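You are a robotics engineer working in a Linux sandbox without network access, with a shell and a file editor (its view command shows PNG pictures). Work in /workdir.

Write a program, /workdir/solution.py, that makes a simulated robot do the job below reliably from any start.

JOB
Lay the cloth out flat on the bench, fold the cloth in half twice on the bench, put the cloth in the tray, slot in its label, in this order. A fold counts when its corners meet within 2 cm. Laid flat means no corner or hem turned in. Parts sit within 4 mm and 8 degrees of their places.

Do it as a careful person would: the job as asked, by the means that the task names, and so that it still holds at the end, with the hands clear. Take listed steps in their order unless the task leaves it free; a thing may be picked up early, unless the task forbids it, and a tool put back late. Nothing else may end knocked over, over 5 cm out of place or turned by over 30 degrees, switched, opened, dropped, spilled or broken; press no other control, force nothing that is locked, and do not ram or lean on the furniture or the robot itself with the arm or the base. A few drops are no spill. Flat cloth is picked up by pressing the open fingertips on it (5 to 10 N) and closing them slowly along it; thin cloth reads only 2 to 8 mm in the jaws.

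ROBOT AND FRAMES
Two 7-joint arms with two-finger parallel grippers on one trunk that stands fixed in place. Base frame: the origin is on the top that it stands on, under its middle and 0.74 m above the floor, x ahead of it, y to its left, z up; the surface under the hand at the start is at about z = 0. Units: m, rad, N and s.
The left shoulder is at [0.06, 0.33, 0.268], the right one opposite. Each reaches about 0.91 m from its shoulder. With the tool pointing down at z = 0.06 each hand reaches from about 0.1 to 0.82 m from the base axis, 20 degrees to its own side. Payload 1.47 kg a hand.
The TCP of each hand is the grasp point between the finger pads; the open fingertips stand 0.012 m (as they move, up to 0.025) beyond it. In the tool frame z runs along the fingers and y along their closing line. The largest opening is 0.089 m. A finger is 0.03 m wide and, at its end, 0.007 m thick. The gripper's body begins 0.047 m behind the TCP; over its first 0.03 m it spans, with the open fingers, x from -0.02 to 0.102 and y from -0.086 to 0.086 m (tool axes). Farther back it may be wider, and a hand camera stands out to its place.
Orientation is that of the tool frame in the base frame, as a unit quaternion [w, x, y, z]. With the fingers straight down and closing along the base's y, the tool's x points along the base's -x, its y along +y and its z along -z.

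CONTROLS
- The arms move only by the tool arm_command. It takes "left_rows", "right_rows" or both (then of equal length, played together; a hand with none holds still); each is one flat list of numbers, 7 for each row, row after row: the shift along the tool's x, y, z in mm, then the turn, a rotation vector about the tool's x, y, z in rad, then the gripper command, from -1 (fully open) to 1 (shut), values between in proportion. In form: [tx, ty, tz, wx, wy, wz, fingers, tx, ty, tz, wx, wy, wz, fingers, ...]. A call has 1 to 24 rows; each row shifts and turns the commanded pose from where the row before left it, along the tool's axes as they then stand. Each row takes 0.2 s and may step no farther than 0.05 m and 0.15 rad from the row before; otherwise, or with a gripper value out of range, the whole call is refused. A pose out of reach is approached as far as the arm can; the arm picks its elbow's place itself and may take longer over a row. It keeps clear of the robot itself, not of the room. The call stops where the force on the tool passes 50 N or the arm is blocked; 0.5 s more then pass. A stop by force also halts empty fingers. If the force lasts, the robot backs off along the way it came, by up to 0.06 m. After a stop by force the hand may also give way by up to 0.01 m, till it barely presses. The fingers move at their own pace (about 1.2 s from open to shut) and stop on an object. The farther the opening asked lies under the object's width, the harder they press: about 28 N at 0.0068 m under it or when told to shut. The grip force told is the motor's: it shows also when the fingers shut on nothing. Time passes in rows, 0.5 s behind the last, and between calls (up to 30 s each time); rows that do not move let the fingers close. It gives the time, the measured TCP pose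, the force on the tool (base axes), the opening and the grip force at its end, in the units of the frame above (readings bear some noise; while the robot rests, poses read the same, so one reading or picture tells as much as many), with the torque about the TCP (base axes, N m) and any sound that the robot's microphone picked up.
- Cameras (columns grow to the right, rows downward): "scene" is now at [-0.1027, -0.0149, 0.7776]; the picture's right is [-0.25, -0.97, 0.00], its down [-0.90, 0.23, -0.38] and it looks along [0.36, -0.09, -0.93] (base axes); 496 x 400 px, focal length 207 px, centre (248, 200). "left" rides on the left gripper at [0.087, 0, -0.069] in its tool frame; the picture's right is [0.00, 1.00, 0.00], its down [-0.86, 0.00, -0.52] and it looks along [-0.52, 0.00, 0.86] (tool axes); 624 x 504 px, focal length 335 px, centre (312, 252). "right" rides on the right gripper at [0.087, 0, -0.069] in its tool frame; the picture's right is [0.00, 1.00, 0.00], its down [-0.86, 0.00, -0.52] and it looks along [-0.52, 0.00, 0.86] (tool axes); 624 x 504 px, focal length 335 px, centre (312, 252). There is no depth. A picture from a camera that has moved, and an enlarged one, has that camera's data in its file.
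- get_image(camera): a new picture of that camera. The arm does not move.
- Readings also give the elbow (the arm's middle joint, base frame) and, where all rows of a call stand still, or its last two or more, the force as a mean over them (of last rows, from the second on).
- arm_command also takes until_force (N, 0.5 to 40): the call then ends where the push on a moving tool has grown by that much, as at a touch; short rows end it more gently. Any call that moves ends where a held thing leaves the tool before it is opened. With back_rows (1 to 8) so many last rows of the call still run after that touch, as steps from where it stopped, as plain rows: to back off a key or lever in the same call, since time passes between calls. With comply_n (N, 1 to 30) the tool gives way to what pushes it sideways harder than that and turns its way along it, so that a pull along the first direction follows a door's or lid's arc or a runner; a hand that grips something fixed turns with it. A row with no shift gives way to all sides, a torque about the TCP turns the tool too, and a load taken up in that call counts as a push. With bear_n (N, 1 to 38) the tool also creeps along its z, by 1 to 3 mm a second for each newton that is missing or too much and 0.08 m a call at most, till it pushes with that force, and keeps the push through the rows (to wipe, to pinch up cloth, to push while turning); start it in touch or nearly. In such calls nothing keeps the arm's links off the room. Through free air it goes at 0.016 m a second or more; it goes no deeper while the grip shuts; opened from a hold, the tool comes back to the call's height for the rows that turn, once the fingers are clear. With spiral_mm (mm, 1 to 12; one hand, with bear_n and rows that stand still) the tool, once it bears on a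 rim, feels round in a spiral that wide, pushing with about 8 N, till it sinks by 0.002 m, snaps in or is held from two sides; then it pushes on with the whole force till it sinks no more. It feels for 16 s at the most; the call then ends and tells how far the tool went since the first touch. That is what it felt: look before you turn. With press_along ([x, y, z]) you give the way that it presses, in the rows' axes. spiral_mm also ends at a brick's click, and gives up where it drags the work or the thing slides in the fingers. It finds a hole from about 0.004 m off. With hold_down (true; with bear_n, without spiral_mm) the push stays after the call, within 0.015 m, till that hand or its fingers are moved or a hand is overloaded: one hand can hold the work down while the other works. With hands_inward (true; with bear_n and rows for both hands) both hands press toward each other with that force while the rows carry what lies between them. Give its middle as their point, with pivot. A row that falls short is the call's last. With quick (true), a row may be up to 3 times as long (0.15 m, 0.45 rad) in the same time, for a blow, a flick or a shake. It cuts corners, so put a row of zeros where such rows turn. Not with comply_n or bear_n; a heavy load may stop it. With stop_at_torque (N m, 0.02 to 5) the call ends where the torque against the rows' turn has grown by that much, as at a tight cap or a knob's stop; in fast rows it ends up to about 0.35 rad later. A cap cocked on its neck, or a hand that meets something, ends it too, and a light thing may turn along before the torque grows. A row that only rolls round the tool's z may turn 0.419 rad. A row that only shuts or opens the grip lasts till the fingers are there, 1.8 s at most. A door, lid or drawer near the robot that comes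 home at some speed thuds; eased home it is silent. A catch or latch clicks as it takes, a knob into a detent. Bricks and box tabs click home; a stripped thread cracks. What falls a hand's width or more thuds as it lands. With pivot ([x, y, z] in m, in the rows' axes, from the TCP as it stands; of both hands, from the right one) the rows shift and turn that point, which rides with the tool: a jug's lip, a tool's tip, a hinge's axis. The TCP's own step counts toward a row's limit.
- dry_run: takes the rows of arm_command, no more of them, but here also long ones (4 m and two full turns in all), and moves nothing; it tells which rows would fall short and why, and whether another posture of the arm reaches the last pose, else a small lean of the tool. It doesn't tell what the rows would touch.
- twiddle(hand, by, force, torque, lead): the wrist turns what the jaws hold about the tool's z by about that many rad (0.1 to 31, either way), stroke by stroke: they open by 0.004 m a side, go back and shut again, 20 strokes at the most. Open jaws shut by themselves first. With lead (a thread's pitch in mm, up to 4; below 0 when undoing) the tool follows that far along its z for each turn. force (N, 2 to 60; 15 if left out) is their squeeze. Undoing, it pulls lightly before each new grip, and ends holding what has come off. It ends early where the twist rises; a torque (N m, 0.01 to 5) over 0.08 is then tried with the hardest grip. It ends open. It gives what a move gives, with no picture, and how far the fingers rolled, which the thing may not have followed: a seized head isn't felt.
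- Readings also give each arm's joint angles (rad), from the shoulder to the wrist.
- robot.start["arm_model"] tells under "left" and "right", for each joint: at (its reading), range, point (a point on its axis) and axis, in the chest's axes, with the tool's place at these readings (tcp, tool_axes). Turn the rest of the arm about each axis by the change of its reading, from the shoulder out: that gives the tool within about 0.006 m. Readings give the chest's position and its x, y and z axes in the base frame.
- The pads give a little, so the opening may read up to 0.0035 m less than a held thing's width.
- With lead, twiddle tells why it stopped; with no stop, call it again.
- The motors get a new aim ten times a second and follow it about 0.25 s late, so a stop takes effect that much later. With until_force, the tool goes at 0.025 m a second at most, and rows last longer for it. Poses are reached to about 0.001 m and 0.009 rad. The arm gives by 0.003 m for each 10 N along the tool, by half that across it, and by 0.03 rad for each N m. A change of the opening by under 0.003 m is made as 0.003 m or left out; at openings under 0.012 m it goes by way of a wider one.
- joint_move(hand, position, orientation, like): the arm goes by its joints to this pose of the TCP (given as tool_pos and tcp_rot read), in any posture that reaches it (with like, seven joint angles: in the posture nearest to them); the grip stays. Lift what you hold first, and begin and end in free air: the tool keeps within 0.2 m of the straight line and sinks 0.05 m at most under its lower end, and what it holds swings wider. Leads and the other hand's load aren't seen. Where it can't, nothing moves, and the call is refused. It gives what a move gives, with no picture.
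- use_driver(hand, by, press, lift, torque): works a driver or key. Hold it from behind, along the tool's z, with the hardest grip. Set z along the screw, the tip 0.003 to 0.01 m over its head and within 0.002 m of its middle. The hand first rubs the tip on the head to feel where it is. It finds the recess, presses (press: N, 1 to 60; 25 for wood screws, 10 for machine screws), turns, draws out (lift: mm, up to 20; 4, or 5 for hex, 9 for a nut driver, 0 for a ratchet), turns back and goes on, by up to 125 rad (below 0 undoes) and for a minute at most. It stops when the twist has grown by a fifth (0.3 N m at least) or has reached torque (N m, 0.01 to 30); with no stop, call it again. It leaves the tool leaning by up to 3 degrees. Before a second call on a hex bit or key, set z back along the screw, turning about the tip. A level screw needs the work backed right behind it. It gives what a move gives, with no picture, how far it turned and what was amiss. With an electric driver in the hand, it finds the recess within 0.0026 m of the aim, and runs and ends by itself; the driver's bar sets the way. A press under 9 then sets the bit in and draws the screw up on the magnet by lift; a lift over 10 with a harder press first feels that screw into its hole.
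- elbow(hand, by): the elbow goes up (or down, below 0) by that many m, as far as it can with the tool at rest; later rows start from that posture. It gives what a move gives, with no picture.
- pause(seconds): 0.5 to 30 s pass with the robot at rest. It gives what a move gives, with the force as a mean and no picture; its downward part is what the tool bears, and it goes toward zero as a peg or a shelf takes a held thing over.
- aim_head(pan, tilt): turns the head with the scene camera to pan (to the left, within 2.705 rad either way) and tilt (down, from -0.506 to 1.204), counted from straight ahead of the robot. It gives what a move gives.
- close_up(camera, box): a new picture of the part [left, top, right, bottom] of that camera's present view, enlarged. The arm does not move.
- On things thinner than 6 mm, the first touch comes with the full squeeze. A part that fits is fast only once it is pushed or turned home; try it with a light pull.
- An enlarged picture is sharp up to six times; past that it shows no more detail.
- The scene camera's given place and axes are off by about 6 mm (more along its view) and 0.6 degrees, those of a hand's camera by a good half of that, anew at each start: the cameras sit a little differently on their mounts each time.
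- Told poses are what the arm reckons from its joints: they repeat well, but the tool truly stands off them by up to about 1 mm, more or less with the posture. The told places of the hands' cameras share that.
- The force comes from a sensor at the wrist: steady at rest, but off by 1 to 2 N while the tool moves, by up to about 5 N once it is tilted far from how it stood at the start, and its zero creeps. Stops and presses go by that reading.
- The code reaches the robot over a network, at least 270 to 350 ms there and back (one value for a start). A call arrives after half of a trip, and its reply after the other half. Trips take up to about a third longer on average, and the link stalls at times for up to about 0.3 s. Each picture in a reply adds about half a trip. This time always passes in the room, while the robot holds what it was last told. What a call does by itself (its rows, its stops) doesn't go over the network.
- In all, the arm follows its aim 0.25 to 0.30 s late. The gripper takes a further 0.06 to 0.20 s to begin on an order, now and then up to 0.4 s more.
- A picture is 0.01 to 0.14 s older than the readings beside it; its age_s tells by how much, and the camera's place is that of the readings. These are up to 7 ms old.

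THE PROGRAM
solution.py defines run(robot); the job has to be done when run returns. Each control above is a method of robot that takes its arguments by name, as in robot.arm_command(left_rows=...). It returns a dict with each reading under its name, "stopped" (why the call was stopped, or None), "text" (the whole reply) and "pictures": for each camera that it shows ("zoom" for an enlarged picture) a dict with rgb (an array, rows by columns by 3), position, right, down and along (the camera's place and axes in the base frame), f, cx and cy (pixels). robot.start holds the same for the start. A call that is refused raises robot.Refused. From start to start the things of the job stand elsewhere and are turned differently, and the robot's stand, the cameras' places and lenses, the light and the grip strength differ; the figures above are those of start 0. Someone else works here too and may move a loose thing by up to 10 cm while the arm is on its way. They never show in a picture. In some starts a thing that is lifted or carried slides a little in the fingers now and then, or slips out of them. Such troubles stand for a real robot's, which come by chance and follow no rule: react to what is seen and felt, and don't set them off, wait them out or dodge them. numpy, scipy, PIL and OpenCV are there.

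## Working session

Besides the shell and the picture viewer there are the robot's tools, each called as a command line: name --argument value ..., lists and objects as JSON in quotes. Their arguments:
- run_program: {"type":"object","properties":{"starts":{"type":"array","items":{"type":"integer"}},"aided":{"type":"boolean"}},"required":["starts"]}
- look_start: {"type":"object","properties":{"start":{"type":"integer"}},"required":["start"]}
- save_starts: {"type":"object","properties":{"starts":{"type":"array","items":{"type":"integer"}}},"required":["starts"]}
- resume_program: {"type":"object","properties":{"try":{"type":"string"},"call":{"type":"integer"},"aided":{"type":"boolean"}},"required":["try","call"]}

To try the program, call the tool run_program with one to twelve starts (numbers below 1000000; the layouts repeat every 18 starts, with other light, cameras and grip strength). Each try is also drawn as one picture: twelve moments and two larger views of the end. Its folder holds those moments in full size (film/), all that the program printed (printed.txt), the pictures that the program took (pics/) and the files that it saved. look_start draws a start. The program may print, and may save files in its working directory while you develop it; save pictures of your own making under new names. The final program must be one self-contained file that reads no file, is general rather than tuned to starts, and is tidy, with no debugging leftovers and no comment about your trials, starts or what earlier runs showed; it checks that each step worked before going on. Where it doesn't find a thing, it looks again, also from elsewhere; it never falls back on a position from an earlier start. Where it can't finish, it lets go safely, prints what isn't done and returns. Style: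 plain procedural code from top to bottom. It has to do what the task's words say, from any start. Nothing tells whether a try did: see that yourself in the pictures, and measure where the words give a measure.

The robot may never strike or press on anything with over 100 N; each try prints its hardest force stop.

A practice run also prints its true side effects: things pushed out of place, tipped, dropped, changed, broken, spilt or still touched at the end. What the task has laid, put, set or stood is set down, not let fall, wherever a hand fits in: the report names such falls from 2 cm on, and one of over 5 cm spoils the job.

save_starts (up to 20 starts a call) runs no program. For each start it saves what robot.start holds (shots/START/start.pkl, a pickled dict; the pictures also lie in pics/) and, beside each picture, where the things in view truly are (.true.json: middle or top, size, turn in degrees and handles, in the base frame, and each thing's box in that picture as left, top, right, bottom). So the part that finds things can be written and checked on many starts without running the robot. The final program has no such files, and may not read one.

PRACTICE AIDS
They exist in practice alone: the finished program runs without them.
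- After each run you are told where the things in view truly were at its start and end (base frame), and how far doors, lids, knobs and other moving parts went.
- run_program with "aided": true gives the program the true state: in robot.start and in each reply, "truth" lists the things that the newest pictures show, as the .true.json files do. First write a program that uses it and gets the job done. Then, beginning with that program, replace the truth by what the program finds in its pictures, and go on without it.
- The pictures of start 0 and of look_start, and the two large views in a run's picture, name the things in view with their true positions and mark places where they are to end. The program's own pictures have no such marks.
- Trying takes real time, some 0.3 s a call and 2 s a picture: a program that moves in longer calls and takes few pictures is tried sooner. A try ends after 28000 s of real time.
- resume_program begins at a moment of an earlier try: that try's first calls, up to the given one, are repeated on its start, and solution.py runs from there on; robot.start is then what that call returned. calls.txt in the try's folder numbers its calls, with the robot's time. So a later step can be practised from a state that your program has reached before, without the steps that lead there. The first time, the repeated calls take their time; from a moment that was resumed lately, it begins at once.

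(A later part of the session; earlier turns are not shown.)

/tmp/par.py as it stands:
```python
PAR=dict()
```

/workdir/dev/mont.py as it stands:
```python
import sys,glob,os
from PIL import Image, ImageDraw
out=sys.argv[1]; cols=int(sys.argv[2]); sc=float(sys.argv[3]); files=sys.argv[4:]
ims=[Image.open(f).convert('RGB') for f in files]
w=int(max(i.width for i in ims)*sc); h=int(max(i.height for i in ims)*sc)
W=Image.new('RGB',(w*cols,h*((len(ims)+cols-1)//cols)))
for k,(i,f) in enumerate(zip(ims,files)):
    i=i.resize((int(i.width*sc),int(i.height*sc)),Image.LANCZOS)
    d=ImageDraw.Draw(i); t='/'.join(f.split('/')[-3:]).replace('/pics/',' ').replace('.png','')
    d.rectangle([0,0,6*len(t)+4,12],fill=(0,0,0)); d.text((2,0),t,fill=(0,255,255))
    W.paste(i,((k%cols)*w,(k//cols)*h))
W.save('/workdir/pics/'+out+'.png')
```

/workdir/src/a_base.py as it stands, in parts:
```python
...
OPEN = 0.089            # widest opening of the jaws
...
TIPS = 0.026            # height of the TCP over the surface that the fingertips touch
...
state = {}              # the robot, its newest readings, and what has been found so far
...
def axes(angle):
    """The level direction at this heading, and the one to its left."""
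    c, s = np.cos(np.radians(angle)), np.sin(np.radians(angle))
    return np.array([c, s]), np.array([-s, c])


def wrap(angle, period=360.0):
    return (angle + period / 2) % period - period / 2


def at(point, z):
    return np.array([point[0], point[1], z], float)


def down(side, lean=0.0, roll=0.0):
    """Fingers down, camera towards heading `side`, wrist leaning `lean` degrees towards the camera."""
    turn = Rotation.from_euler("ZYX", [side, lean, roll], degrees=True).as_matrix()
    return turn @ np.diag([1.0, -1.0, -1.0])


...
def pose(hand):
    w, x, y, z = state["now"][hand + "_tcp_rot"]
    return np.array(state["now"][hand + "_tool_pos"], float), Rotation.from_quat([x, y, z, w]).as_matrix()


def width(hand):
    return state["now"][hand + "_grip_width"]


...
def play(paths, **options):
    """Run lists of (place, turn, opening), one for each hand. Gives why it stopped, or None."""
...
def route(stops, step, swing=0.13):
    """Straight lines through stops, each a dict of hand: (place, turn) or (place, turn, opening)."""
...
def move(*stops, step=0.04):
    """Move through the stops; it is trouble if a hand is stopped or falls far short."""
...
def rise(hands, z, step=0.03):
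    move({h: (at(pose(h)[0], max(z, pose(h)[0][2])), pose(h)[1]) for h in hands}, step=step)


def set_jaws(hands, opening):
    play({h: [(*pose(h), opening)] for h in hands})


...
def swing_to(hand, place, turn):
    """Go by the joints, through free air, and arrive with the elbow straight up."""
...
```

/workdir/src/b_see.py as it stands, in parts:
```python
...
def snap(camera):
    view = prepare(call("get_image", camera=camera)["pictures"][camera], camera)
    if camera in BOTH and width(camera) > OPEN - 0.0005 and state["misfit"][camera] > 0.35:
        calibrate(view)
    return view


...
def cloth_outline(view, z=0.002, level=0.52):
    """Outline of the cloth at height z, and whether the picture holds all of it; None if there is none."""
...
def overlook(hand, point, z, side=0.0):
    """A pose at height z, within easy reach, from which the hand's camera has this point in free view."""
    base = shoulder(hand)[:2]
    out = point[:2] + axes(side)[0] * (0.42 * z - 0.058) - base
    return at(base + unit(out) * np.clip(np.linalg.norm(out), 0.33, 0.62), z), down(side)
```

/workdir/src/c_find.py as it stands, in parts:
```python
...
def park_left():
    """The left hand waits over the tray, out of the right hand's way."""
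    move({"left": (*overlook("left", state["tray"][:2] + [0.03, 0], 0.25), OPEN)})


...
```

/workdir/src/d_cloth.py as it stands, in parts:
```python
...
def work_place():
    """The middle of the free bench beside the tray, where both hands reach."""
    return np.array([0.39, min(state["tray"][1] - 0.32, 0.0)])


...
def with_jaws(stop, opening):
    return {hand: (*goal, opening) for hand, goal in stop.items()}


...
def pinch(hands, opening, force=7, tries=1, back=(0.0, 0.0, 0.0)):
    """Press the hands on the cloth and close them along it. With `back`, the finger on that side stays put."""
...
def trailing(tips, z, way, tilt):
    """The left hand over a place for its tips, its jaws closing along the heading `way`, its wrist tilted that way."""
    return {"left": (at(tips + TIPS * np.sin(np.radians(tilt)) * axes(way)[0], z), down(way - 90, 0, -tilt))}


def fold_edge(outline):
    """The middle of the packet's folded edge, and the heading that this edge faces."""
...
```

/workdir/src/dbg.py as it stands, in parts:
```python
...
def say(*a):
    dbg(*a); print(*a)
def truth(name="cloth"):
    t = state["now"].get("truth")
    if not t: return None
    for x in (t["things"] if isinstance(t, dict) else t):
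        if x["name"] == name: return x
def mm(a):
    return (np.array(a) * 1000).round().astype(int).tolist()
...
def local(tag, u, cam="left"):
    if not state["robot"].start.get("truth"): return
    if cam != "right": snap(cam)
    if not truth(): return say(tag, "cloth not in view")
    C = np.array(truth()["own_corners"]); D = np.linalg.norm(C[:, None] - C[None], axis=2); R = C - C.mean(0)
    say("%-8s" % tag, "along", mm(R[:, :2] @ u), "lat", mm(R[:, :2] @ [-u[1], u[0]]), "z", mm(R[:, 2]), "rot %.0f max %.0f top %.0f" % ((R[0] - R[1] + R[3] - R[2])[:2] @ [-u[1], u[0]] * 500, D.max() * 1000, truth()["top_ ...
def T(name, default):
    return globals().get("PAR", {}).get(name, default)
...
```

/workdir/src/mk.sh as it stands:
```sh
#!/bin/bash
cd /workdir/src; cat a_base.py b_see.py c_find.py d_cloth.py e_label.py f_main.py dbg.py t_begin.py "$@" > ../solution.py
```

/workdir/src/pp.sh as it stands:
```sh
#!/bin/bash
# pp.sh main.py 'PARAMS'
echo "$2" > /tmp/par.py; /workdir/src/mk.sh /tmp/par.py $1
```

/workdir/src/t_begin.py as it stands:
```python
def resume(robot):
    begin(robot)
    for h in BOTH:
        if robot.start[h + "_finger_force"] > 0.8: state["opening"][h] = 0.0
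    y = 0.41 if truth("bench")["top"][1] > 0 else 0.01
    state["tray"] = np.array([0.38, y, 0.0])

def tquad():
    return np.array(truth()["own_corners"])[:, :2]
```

```bash
cd /workdir/src; cat > t_cyc.py <<'E'

def run(robot):
    resume(robot)
    H = "left"
    outline = cloth_outline(snap("right"), 0.006)[0]
    seen, ahead = fold_edge(outline)
    C = tquad(); order = [1, 2, 3, 0] if (C.mean(0) - seen) @ axes(ahead)[1] > 0 else [0, 3, 2, 1]
    sgn = 1 if order[0] == 1 else -1
    last = [None]
    def show(tag, u):
        C = np.array(truth()["own_corners"])[order]; R = C - C.mean(0); D = np.linalg.norm(C[:, None] - C[None], axis=2)
        now = np.array([R[:, :2] @ u, sgn * R[:, :2] @ [-u[1], u[0]]])
        say("%-9s" % tag, "al", mm(now[0]), "lat", mm(now[1]), "max %.0f top %.0f" % (D.max() * 1000, truth()["top_z"] * 1000), *([] if last[0] is None else ["| d", mm((now - last[0])[0]), mm((now - last[0])[1])]))
        last[0] = now
    move({"right": overlook("right", work_place() - [0.0, 0.22], 0.28)})
    park_left(); snap("left")
    floor, tag = 0.0, "start"
    tray, facing = state["tray"][:2], 90 + wrap(state["tray"][2], 90)
    for k in range(T("N", 3) + 1):
        move(with_jaws(trailing(seen - 0.045 * axes(ahead)[0], 0.15 + floor, ahead, 0), OPEN))
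        outline = cloth_outline(snap("left"), 0.006 + floor, 0.62 if k else 0.52)[0]
        edge, ahead = fold_edge(outline)
        u, v = axes(ahead)
        show(tag, u)
        if k == T("N", 3): return
        V = T("V", [{}]); V = V[k % len(V)]
        W0, F, SV = V.get("W0", 0.04), V.get("F", 12), V.get("SV", 0.0) * sgn
        edge = edge + SV * v
        if V.get("EDGE") is None:
            hold = trailing
            spot = edge + (W0 / 2 - V.get("DEPTH", 0.028)) * u
            move(*[with_jaws(hold(spot, z + floor, ahead, V.get("T0", 3)), W0) for z in (0.07, 0.05)], step=0.02)
            pinch([H], W0, F, V.get("TRIES", 3), at(-u, 0) * V.get("BACK", 1.0))
        else:
            def hold(tips, z, way, tilt):
                return {"left": (at(tips + TIPS * np.sin(np.radians(tilt)) * axes(way)[0], z), down(way - 180, -tilt, 0))}
            spot = edge - V["EDGE"] * u
            swing_to("left", *hold(spot, 0.12, ahead, 0)["left"])
            move(*[with_jaws(hold(spot, z + floor, ahead, 0), W0) for z in (0.07, 0.05)], step=0.02)
            pinch([H], W0, F, V.get("TRIES", 3))
        tag = "w %.1f" % (1000 * width(H))
        if T("PICS", 0): snap(H)
        tips = pose(H)[0][:2]
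        move(*[hold(tips - b * u, z + floor, ahead, t) for b, z, t in V.get("LIFT", ((0.012, 0.05, 0), (0.06, 0.13, 0), (0.10, 0.20, 0)))], step=0.012)
        u, v = axes(facing)
        path = V.get("LAND", ((-0.07, 0.205, 0), (-0.06, 0.15, 0), (-0.015, 0.115, 0), (0.035, 0.08, 0), (0.058, 0.05, 0)))
        move(hold(tray + SV * v + path[0][0] * u, path[0][1], facing, path[0][2]), step=0.02)
        tag += "/%.1f" % (1000 * width(H))
        if T("PICS", 0): snap(H); local(" hang", u)
        move(*[hold(tray + SV * v + f * u, z, facing, t) for f, z, t in path[1:]], step=V.get("STEP", 0.012))
        if V.get("PRESS"):
            force, opening, shift = V["PRESS"]
            play(route([{H: (at(pose(H)[0], 0.03), pose(H)[1])}], 0.003), until_force=3)
            play({H: [(pose(H)[0] + at(u, 0) * shift * s, pose(H)[1], opening * s) for s in np.linspace(0, 1, 6)]}, bear_n=force)
            set_jaws([H], opening)
        else:
            set_jaws([H], V.get("WO", 0.026))
        if V.get("OUT"): move({H: (pose(H)[0] + at(V["OUT"] * u, 0.02), pose(H)[1])}, step=0.012)
        rise([H], 0.12, 0.012)
        floor, seen, ahead = 0.014, tray + 0.07 * u, facing
        if V.get("EDGE") is not None: swing_to("left", *trailing(seen - 0.045 * u, 0.16, ahead, 0)["left"])
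E
./pp.sh t_cyc.py 'PAR=dict(N=4, PICS=1)'; for r in 171_start101 171_start43 175_start102 171_start104; do echo $r $(grep -E "joint_move|get_image" ../runs/$r/calls.txt | awk '$1>58 && $1<76 {printf "%s%s ", $1, substr($4,1,1)}'); done
```

```text
171_start101 62j 63j 65g 68j 69g 71g
171_start43 63j 64j 66g 69j 70g 72g
175_start102 60g 65j 66j 68g 71j 72g 74g
171_start104 60g 65j 66j 68g 71j 72g 74g
```

resume_program --try "164_start46" --call 65 --aided true

```text
start 46: the program crashed; ended at 180 s after 14 calls; force stops 0; side effects: cover cotton is still touched; picture: runs/176_start46/film.png
truly, at the start (base frame, m): cloth middle [0.184, -0.716, 0.006], its own corners [[0.318, -0.822, 0.003], [0.325, -0.614, 0.005], [0.035, -0.633, 0.001], [0.044, -0.772, 0.001]], 60% lying open; bench top [0.225, -0.22, 0.0], turned 90.0 degrees; tray top [0.38, 0.01, 0.014], turned 90.0 degrees; label card middle [0.55, -0.03, 0.035], turned 90.0 degrees; tray middle [0.38, 0.01, 0.037], turned 90.0 degrees; fabric project board middle [0.42, 0.01, 0.012], turned 90.0 degrees
truly, at the end (base frame, m): cloth middle [0.381, -0.34, 0.03], its own corners [[0.295, -0.356, 0.001], [0.304, -0.359, 0.004], [0.293, -0.363, 0.004], [0.294, -0.356, 0.002]], 18% lying open; bench top [0.225, -0.22, 0.0], turned 90.0 degrees; tray top [0.38, 0.01, 0.014], turned 90.0 degrees; tray middle [0.38, 0.01, 0.037], turned 90.0 degrees; fabric project board middle [0.42, 0.01, 0.012], turned 90.0 degrees
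start     al [-3, -3, 3, 3] lat [-9, 2, 4, 3] max 15 top 27
Traceback (most recent call last):
  File "solution.py", line 1183, in run
    move(*[hold(tips - b * u, z + floor, ahead, t) for b, z, t in V.get("LIFT", ((0.012, 0.05, 0), (0.06, 0.13, 0), (0.10, 0.20, 0)))], step=0.012)
    ~~~~^^^^^^^^^^^^^^^^^^^^^^^^^^^^^^^^^^^^^^^^^^^^^^^^^^^^^^^^^^^^^^^^^^^^^^^^^^^^^^^^^^^^^^^^^^^^^^^^^^^^^^^^^^^^^^^^^^^^^^^^^^^^^^^^^^^^^^^^^^^
  File "solution.py", line 138, in move
    raise Trouble("the %s hand did not get there (%s)" % (hand, stopped or "out of reach"))
<run_path>.Trouble: the left hand did not get there (out of reach)
```

```bash
cd /workdir; python3 dev/mont.py m 5 0.5 $(ls $(ls -d runs/* | tail -1)/pics/*left.png | tail -20)
```

```text
(no output)
```

View /workdir/pics/m.png

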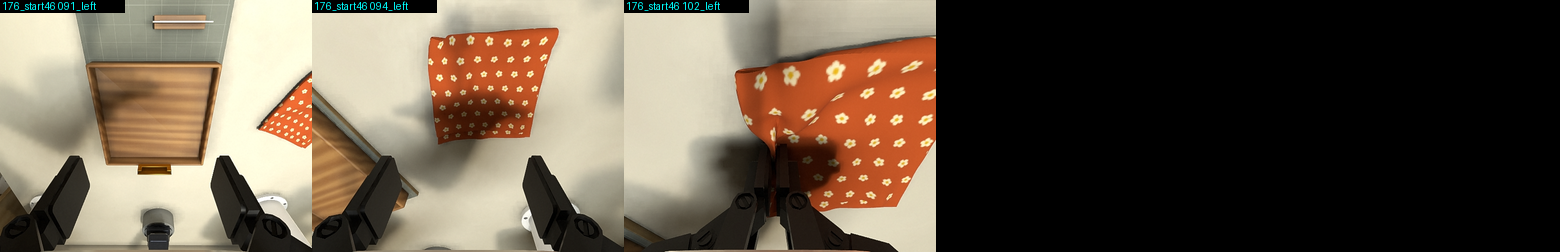

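```bash
cd /workdir/src; sed -i 's/((0.012, 0.05, 0), (0.06, 0.13, 0), (0.10, 0.20, 0))/((0.008, 0.05, 0), (0.025, 0.13, 0), (0.025, 0.20, 0))/' t_cyc.py; ./pp.sh t_cyc.py 'PAR=dict(N=4, PICS=1)'
```

```text
(no output)
```

resume_program --try "164_start46" --call 65 --aided true

```text
start 46: the program crashed; ended at 181 s after 14 calls; force stops 0; side effects: cover cotton is still touched; picture: runs/177_start46/film.png
truly, at the start (base frame, m): cloth middle [0.184, -0.716, 0.006], its own corners [[0.318, -0.822, 0.003], [0.325, -0.614, 0.005], [0.035, -0.633, 0.001], [0.044, -0.772, 0.001]], 60% lying open; bench top [0.225, -0.22, 0.0], turned 90.0 degrees; tray top [0.38, 0.01, 0.014], turned 90.0 degrees; label card middle [0.55, -0.03, 0.035], turned 90.0 degrees; tray middle [0.38, 0.01, 0.037], turned 90.0 degrees; fabric project board middle [0.42, 0.01, 0.012], turned 90.0 degrees
truly, at the end (base frame, m): cloth middle [0.399, -0.298, 0.08], its own corners [[0.334, -0.272, 0.005], [0.341, -0.28, 0.023], [0.339, -0.282, 0.002], [0.332, -0.272, 0.008]], 7% lying open; bench top [0.225, -0.22, 0.0], turned 90.0 degrees; tray top [0.38, 0.01, 0.014], turned 90.0 degrees; tray middle [0.38, 0.01, 0.037], turned 90.0 degrees; fabric project board middle [0.42, 0.01, 0.012], turned 90.0 degrees
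start     al [-3, -3, 3, 3] lat [-9, 2, 4, 3] max 15 top 27
Traceback (most recent call last):
  File "solution.py", line 1183, in run
    move(*[hold(tips - b * u, z + floor, ahead, t) for b, z, t in V.get("LIFT", ((0.008, 0.05, 0), (0.025, 0.13, 0), (0.025, 0.20, 0)))], step=0.012)
    ~~~~^^^^^^^^^^^^^^^^^^^^^^^^^^^^^^^^^^^^^^^^^^^^^^^^^^^^^^^^^^^^^^^^^^^^^^^^^^^^^^^^^^^^^^^^^^^^^^^^^^^^^^^^^^^^^^^^^^^^^^^^^^^^^^^^^^^^^^^^^^^^^
  File "solution.py", line 138, in move
    raise Trouble("the %s hand did not get there (%s)" % (hand, stopped or "out of reach"))
<run_path>.Trouble: the left hand did not get there (out of reach)
```

```bash
cd /workdir; python3 dev/mont.py m 4 0.55 $(ls $(ls -d runs/* | tail -1)/pics/*left.png | tail -16)
```

```text
(no output)
```

View /workdir/pics/m.png

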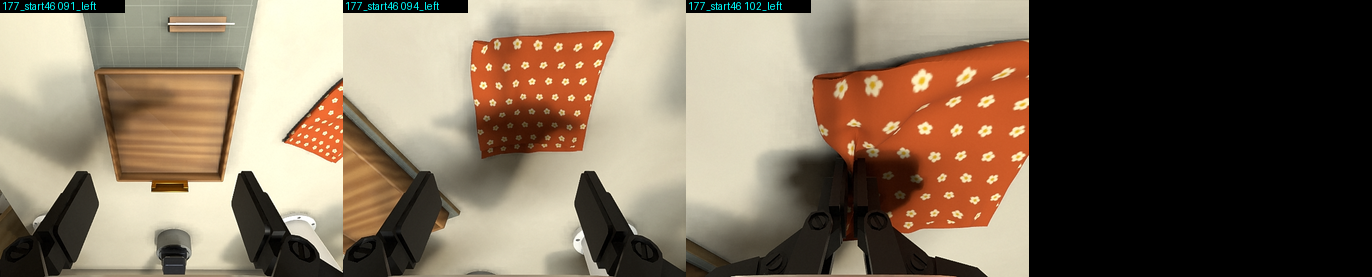

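```bash
cd /workdir/src; sed -i 's/hold(tips - b \* u, z + floor, ahead, t) for b, z, t/hold(tips - (b - (0 if k else 0.65 * (z - 0.05))) * u, z + floor, ahead, t) for b, z, t/' t_cyc.py; ./pp.sh t_cyc.py 'PAR=dict(N=4, PICS=1)'
```

```text
(no output)
```

resume_program --try "164_start46" --call 65 --aided true

```text
start 46: the program ran to its end; ended at 286 s after 70 calls; force stops 0; side effects: none; picture: runs/178_start46/film.png
truly, at the start (base frame, m): cloth middle [0.184, -0.716, 0.006], its own corners [[0.318, -0.822, 0.003], [0.325, -0.614, 0.005], [0.035, -0.633, 0.001], [0.044, -0.772, 0.001]], 60% lying open; bench top [0.225, -0.22, 0.0], turned 90.0 degrees; tray top [0.38, 0.01, 0.014], turned 90.0 degrees; label card middle [0.55, -0.03, 0.035], turned 90.0 degrees; tray middle [0.38, 0.01, 0.037], turned 90.0 degrees; fabric project board middle [0.42, 0.01, 0.012], turned 90.0 degrees
truly, at the end (base frame, m): cloth middle [0.386, 0.014, 0.021], its own corners [[0.312, -0.054, 0.015], [0.314, -0.037, 0.017], [0.332, -0.068, 0.018], [0.317, -0.061, 0.015]], 27% lying open; bench top [0.225, -0.22, 0.0], turned 90.0 degrees; tray top [0.38, 0.009, 0.014], turned 90.0 degrees; tray middle [0.38, 0.009, 0.037], turned 90.0 degrees; fabric project board middle [0.42, 0.01, 0.012], turned 90.0 degrees
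start     al [-3, -3, 3, 3] lat [-9, 2, 4, 3] max 15 top 27
 hang    along [3, 1, -6, 3] lat [5, -5, -6, 7] z [-5, 15, -7, -2] rot 12 max 23 top 197
w 4.6/2.8 al [13, -9, -1, -2] lat [-4, -4, 4, 4] max 22 top 42 | d [15, -6, -4, -5] [5, -6, 0, 1]
 hang    along [7, -3, -8, 5] lat [9, -8, -8, 7] z [-7, 21, -10, -5] rot 16 max 34 top 203
w 4.6/2.8 al [20, -13, -5, -2] lat [0, -9, 3, 7] max 34 top 40 | d [7, -4, -4, 1] [4, -5, -1, 3]
 hang    along [13, -6, -16, 9] lat [3, -2, -2, 0] z [-8, 22, -8, -6] rot 4 max 36 top 200
w 2.4/2.4 al [15, -17, -4, 7] lat [1, -13, 4, 9] max 34 top 39 | d [-5, -4, 1, 8] [1, -3, 1, 2]
 hang    along [11, -2, -12, 5] lat [5, -2, -6, 3] z [-5, 21, -10, -8] rot 8 max 33 top 201
w 3.5/2.8 al [18, -14, -6, 2] lat [3, -12, 2, 7] max 36 top 38 | d [4, 3, -2, -5] [3, 1, -2, -2]
```

```bash
cd /workdir; python3 dev/mont.py m 4 0.55 $(ls $(ls -d runs/* | tail -1)/pics/*left.png | tail -16)
```

```text
(no output)
```

View /workdir/pics/m.png

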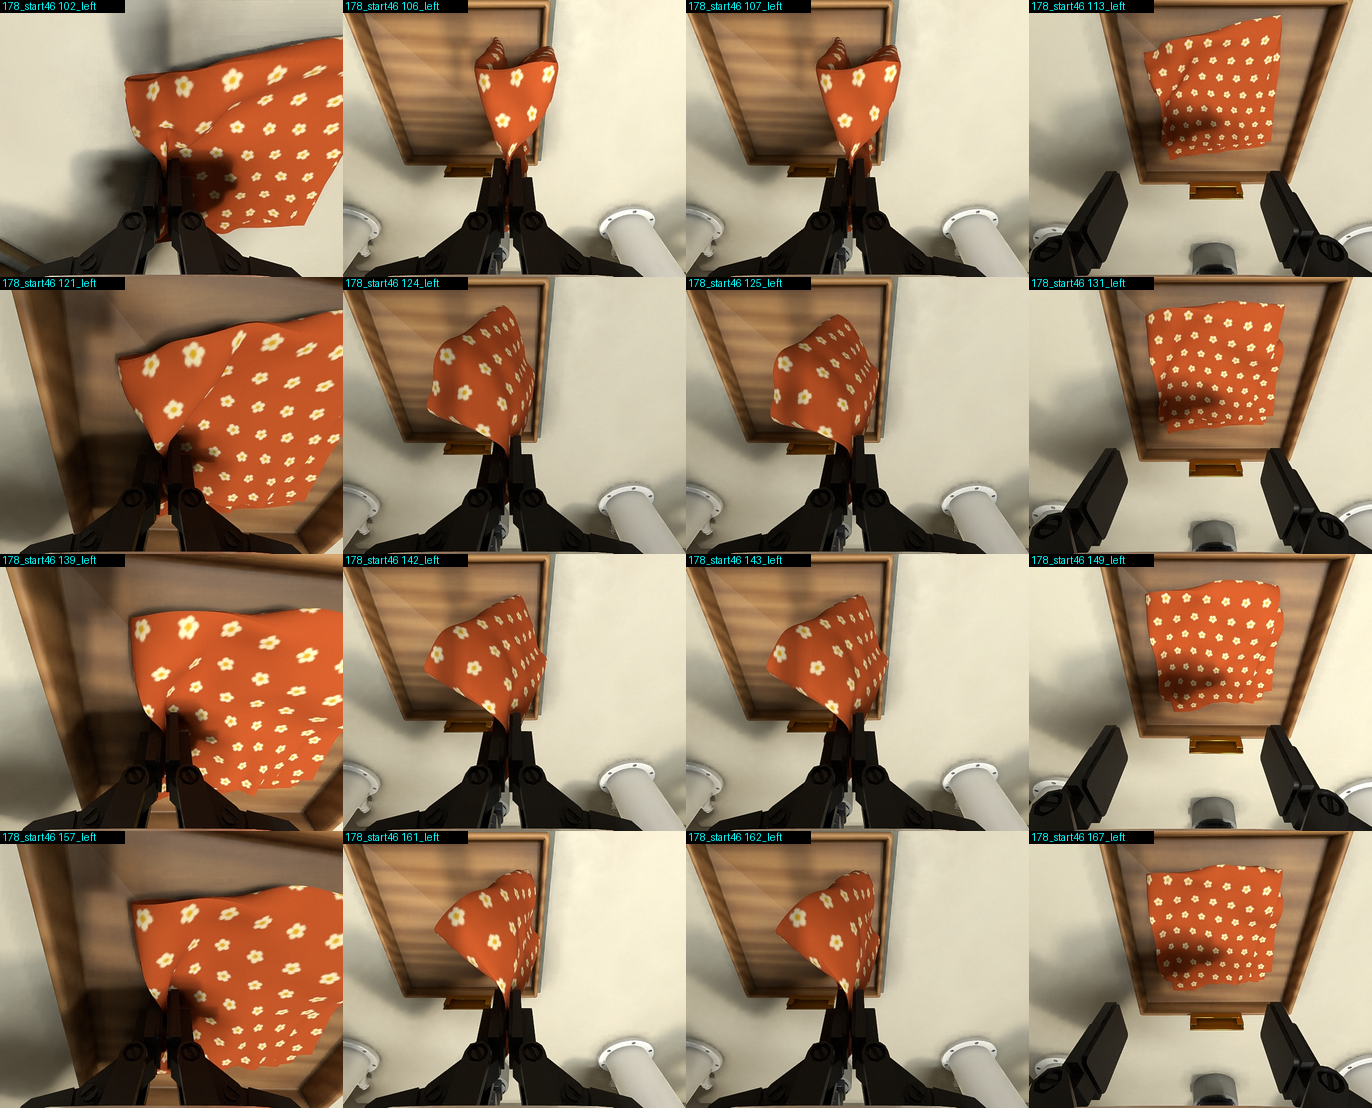

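```bash
cd /workdir/src; ls -la; cat a_base.py; cat mk.sh pp.sh fin.sh
```

```text
total 236
drwxr-xr-x  2 agent agent  4096 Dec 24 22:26 .
drwxr-xr-x 10 agent agent  4096 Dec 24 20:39 ..
-rw-r--r--  1 agent agent  8673 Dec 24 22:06 a_base.py
-rw-r--r--  1 agent agent 12408 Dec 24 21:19 b_see.py
-rw-r--r--  1 agent agent  2207 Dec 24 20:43 c_find.py
-rw-r--r--  1 agent agent 14308 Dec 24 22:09 d_cloth.py
-rw-r--r--  1 agent agent  4976 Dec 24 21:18 dbg.py
-rw-r--r--  1 agent agent  6958 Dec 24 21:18 e_label.py
-rw-r--r--  1 agent agent  3266 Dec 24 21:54 f_main.py
-rwxr-xr-x  1 agent agent   194 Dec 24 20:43 fin.sh
-rwxr-xr-x  1 agent agent   134 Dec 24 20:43 mk.sh
-rw-r--r--  1 agent agent   765 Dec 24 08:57 off.py
-rw-r--r--  1 agent agent  9336 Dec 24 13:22 old_d_cloth.txt
-rwxr-xr-x  1 agent agent    96 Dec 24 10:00 pp.sh
-rw-r--r--  1 agent agent   290 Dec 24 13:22 t_all.py
-rw-r--r--  1 agent agent   299 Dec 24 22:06 t_begin.py
-rw-r--r--  1 agent agent  2262 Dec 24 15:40 t_c.py
-rw-r--r--  1 agent agent  2491 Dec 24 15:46 t_c2.py
-rw-r--r--  1 agent agent  1964 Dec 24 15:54 t_c3.py
-rw-r--r--  1 agent agent  2229 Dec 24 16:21 t_c4.py
-rw-r--r--  1 agent agent  2277 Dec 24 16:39 t_c5.py
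-rw-r--r--  1 agent agent  2677 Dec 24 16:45 t_c6.py
-rw-r--r--  1 agent agent  2936 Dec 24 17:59 t_c7.py
-rw-r--r--  1 agent agent    51 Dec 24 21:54 t_cloth.py
-rw-r--r--  1 agent agent  3624 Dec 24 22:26 t_cyc.py
-rw-r--r--  1 agent agent   674 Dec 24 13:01 t_d.py
-rw-r--r--  1 agent agent   818 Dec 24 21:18 t_drop.py
-rw-r--r--  1 agent agent  1782 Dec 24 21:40 t_e1.py
-rw-r--r--  1 agent agent   171 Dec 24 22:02 t_f.py
-rw-r--r--  1 agent agent  1668 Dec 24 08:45 t_flat.py
-rw-r--r--  1 agent agent   166 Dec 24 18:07 t_g.py
-rw-r--r--  1 agent agent    91 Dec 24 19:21 t_h.py
-rw-r--r--  1 agent agent  1342 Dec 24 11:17 t_j.py
-rw-r--r--  1 agent agent  1536 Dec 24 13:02 t_l.py
-rw-r--r--  1 agent agent   124 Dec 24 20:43 t_lab.py
-rw-r--r--  1 agent agent   371 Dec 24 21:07 t_lab0.py
-rw-r--r--  1 agent agent  1439 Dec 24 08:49 t_lab1.py
-rw-r--r--  1 agent agent  1677 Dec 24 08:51 t_lab2.py
-rw-r--r--  1 agent agent  1855 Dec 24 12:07 t_p.py
-rw-r--r--  1 agent agent  2304 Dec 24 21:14 t_pick.py
-rw-r--r--  1 agent agent   219 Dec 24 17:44 t_q.py
-rw-r--r--  1 agent agent  1292 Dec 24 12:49 t_s.py
-rw-r--r--  1 agent agent  2204 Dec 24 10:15 t_t.py
-rw-r--r--  1 agent agent   258 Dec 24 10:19 t_two.py
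-rw-r--r--  1 agent agent  2744 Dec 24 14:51 t_u.py
-rw-r--r--  1 agent agent  2020 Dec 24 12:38 t_w.py
-rw-r--r--  1 agent agent   415 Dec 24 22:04 t_x.py
"""Lay a cloth flat, fold it twice, put it in the tray and slot in the tray's label."""
import cv2
import numpy as np
from scipy import ndimage
from scipy.optimize import least_squares
from scipy.spatial import ConvexHull
from scipy.spatial.transform import Rotation

STEPS = ["lay the cloth flat", "fold it once", "fold it twice", "put it in the tray", "slot in the label"]
BOTH = ("left", "right")
SIDE = {"left": 1.0, "right": -1.0}
OPEN = 0.089            # widest opening of the jaws
CLOTH = 0.28            # length of the cloth's sides
CARD = 0.08             # length of the label's top edge
CARD_TOP = 0.061        # height of that edge while the label is in its stand
BORDER = (0.0377, 0.0118)   # half the length and height inside the border that is printed on the label's head
FOOT = 0.0375           # from the middle of the label's head to the end of its foot
RIM = 0.039             # height of the tray's walls
HOLDER = {"back": 0.0648, "end": 0.0598, "floor": 0.039}    # heights of the parts of the label's slot
ROOM = 1.05             # nothing of the job lies farther than this from the robot
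TIPS = 0.026            # height of the TCP over the surface that the fingertips touch
PROPPED = 0.006         # jaws that stay wider than this are propped open by a loop of cloth
LANDING = 65            # heading along which the cloth is laid down after its second fold

# The hand's camera, and edges of the open finger (two ends in mm, points on it), in the tool frame.
CAMERA_PLACE = np.array([0.0866, 0.0, -0.0691])
CAMERA_AXES = np.array([[0.0, 1.0, 0.0], [-0.8559, 0.0, -0.5171], [-0.5171, 0.0, 0.8559]]).T
FINGER_EDGES = (((15, 46.6, 9.9), (15, 50.6, 9.9), 5), ((15, 51.6, 8), (15, 51.6, -4), 12),
                ((9, 44.4, 10.5), (-8, 44.4, 10.5), 14), ((-15, 44.4, 4.5), (-15, 44.4, -17.5), 18))

# Shapes as boxes (along, across, heights): the tray with its label holder, and the label's stand.
TRAY = (((-0.112, 0.112), (-0.112, 0.112), (0.009, 0.039)), ((-0.112, -0.1045), (-0.037, 0.037), (0.039, 0.063)))
STAND = (((-0.010, 0.010), (-0.037, 0.037), (0.009, 0.023)),)

state = {}              # the robot, its newest readings, and what has been found so far


class Trouble(Exception):
    """A step has failed in a way that the step itself cannot mend."""


# ---------------------------------------------------------------- geometry

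def unit(v):
    return np.asarray(v, float) / np.linalg.norm(v)


def heading(v):
    return float(np.degrees(np.arctan2(v[1], v[0])))


def axes(angle):
    """The level direction at this heading, and the one to its left."""
    c, s = np.cos(np.radians(angle)), np.sin(np.radians(angle))
    return np.array([c, s]), np.array([-s, c])


def wrap(angle, period=360.0):
    return (angle + period / 2) % period - period / 2


def at(point, z):
    return np.array([point[0], point[1], z], float)


def down(side, lean=0.0, roll=0.0):
    """Fingers down, camera towards heading `side`, wrist leaning `lean` degrees towards the camera."""
    turn = Rotation.from_euler("ZYX", [side, lean, roll], degrees=True).as_matrix()
    return turn @ np.diag([1.0, -1.0, -1.0])


# ---------------------------------------------------------------- the arms

def call(control, **args):
    reply = getattr(state["robot"], control)(**args)
    state["now"].update(reply)
    return reply


def pose(hand):
    w, x, y, z = state["now"][hand + "_tcp_rot"]
    return np.array(state["now"][hand + "_tool_pos"], float), Rotation.from_quat([x, y, z, w]).as_matrix()


def width(hand):
    return state["now"][hand + "_grip_width"]


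def holds(hand):
    return state["now"][hand + "_finger_force"] > 0.8 and width(hand) > 0.0007


def play(paths, **options):
    """Run lists of (place, turn, opening), one for each hand. Gives why it stopped, or None."""
    rows = {}
    for hand, path in paths.items():
        place, turn = pose(hand)
        rows[hand] = []
        for p, r, opening in path:
            rows[hand].append([*(turn.T @ (p - place) * 1000), *Rotation.from_matrix(turn.T @ r).as_rotvec(),
                               np.clip(1 - 2 * opening / OPEN, -1, 1)])
            place, turn = p, r
        state["opening"][hand] = path[-1][2]
    for first in range(0, len(rows[hand]), 24):
        args = {h + "_rows": np.ravel(rows[h][first:first + 24]).tolist() for h in rows}
        stopped = call("arm_command", **args, **options)["stopped"]
        if stopped and "until_force" not in options: dbg("STOP", stopped)  #DBG
        if stopped:
            return stopped
    return None


def route(stops, step, swing=0.13):
    """Straight lines through stops, each a dict of hand: (place, turn) or (place, turn, opening)."""
    last = {hand: (*pose(hand), state["opening"][hand]) for hand in stops[0]}
    paths = {hand: [] for hand in last}
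    for stop in stops:
        spin = {h: Rotation.from_matrix(last[h][1].T @ stop[h][1]).as_rotvec() for h in last}
        count = int(max(max(np.linalg.norm(stop[h][0] - last[h][0]) / step, np.linalg.norm(spin[h]) / swing)
                        for h in last)) + 1
        for hand, (place, turn, opening) in last.items():
            goal = (*stop[hand], opening)[:3]
            for share in np.arange(1, count + 1) / count:
                paths[hand].append((place + (goal[0] - place) * share,
                                    turn @ Rotation.from_rotvec(spin[hand] * share).as_matrix(), goal[2]))
            last[hand] = goal
    return paths


def move(*stops, step=0.04):
    """Move through the stops; it is trouble if a hand is stopped or falls far short."""
    stopped = play(route(stops, step))
    if stopped and "left the tool" in stopped and all(state["opening"][hand] > 0 for hand in stops[0]):
        stopped = play(route(stops[-1:], step))
    for hand, goal in stops[-1].items():
        if np.linalg.norm(pose(hand)[0] - goal[0]) > 0.008: dbg("short", hand, goal[0], pose(hand)[0] - goal[0])  #DBG
        if stopped or np.linalg.norm(pose(hand)[0] - goal[0]) > 0.025:
            raise Trouble("the %s hand did not get there (%s)" % (hand, stopped or "out of reach"))


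def rise(hands, z, step=0.03):
    move({h: (at(pose(h)[0], max(z, pose(h)[0][2])), pose(h)[1]) for h in hands}, step=step)


def set_jaws(hands, opening):
    play({h: [(*pose(h), opening)] for h in hands})


def shoulder(hand):
    start = state["robot"].start
    return np.add(start["arm_model"][hand]["point"][0], start["chest position"])


def posture(hand, place, turn):
    """Joint angles for a pose with the elbow straight up, and how far they miss it."""
    start = state["robot"].start
    arm = start["arm_model"][hand]

    def miss(angles):
        spin, shift = np.eye(3), np.array(start["chest position"], float)
        for axis, point, change in zip(arm["axis"], np.array(arm["point"]), angles - arm["at"]):
            joint = Rotation.from_rotvec(unit(axis) * change).as_matrix()
            spin, shift = spin @ joint, shift + spin @ (point - joint @ point)
        error = Rotation.from_matrix(np.array(arm["tool_axes"]) @ spin.T @ turn).as_rotvec()
        return np.r_[spin @ arm["tcp"] + shift - place, 0.1 * error, 0.005 * angles[2]]

    way, sense = heading(place - shoulder(hand)), np.sign(arm["axis"][0][2])
    guess = [sense * np.radians(way), 0.2, 0, 1.8, 0, 1.0, -sense * np.radians(wrap(heading(turn[:, 0]) - way))]
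    fit = least_squares(miss, guess)
    return fit.x, np.abs(fit.fun[:6]).max()


def swing_to(hand, place, turn):
    """Go by the joints, through free air, and arrive with the elbow straight up."""
    x, y, z, w = Rotation.from_matrix(turn).as_quat().tolist()
    reply = call("joint_move", hand=hand, position=np.asarray(place, float).tolist(), orientation=[w, x, y, z],
                 like=posture(hand, place, turn)[0].tolist())
    if reply["stopped"]:
        raise Trouble("the %s arm was stopped (%s)" % (hand, reply["stopped"]))


def touch(hand, floor):
    """Lower a hand till it meets something; it is trouble if it meets nothing."""
    place, turn = pose(hand)
    if not play(route([{hand: (at(place, floor + TIPS - 0.012), turn)}], 0.003), until_force=3):
        raise Trouble("the %s hand felt nothing under it" % hand)


def drag(hand, stops, step=0.018):
    """Press on the cloth and slide it through stops of (point, degrees turned in all)."""
    place, turn = pose(hand)
    paths = route([{hand: (place, turn)}] * 3 + [
        {hand: (at(point, place[2]), Rotation.from_euler("z", angle, degrees=True).as_matrix() @ turn)}
        for point, angle in stops], step, 0.1)
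    if play(paths, bear_n=4):
        raise Trouble("the %s hand was stopped as it slid the cloth" % hand)
#!/bin/bash
cd /workdir/src; cat a_base.py b_see.py c_find.py d_cloth.py e_label.py f_main.py dbg.py t_begin.py "$@" > ../solution.py
#!/bin/bash
# pp.sh main.py 'PARAMS'
echo "$2" > /tmp/par.py; /workdir/src/mk.sh /tmp/par.py $1
#!/bin/bash
cd /workdir/src; cat a_base.py b_see.py c_find.py d_cloth.py e_label.py f_main.py | grep -v '#DBG' > ../solution.py
python3 -m pyflakes ../solution.py 2>/dev/null; wc ../solution.py
```

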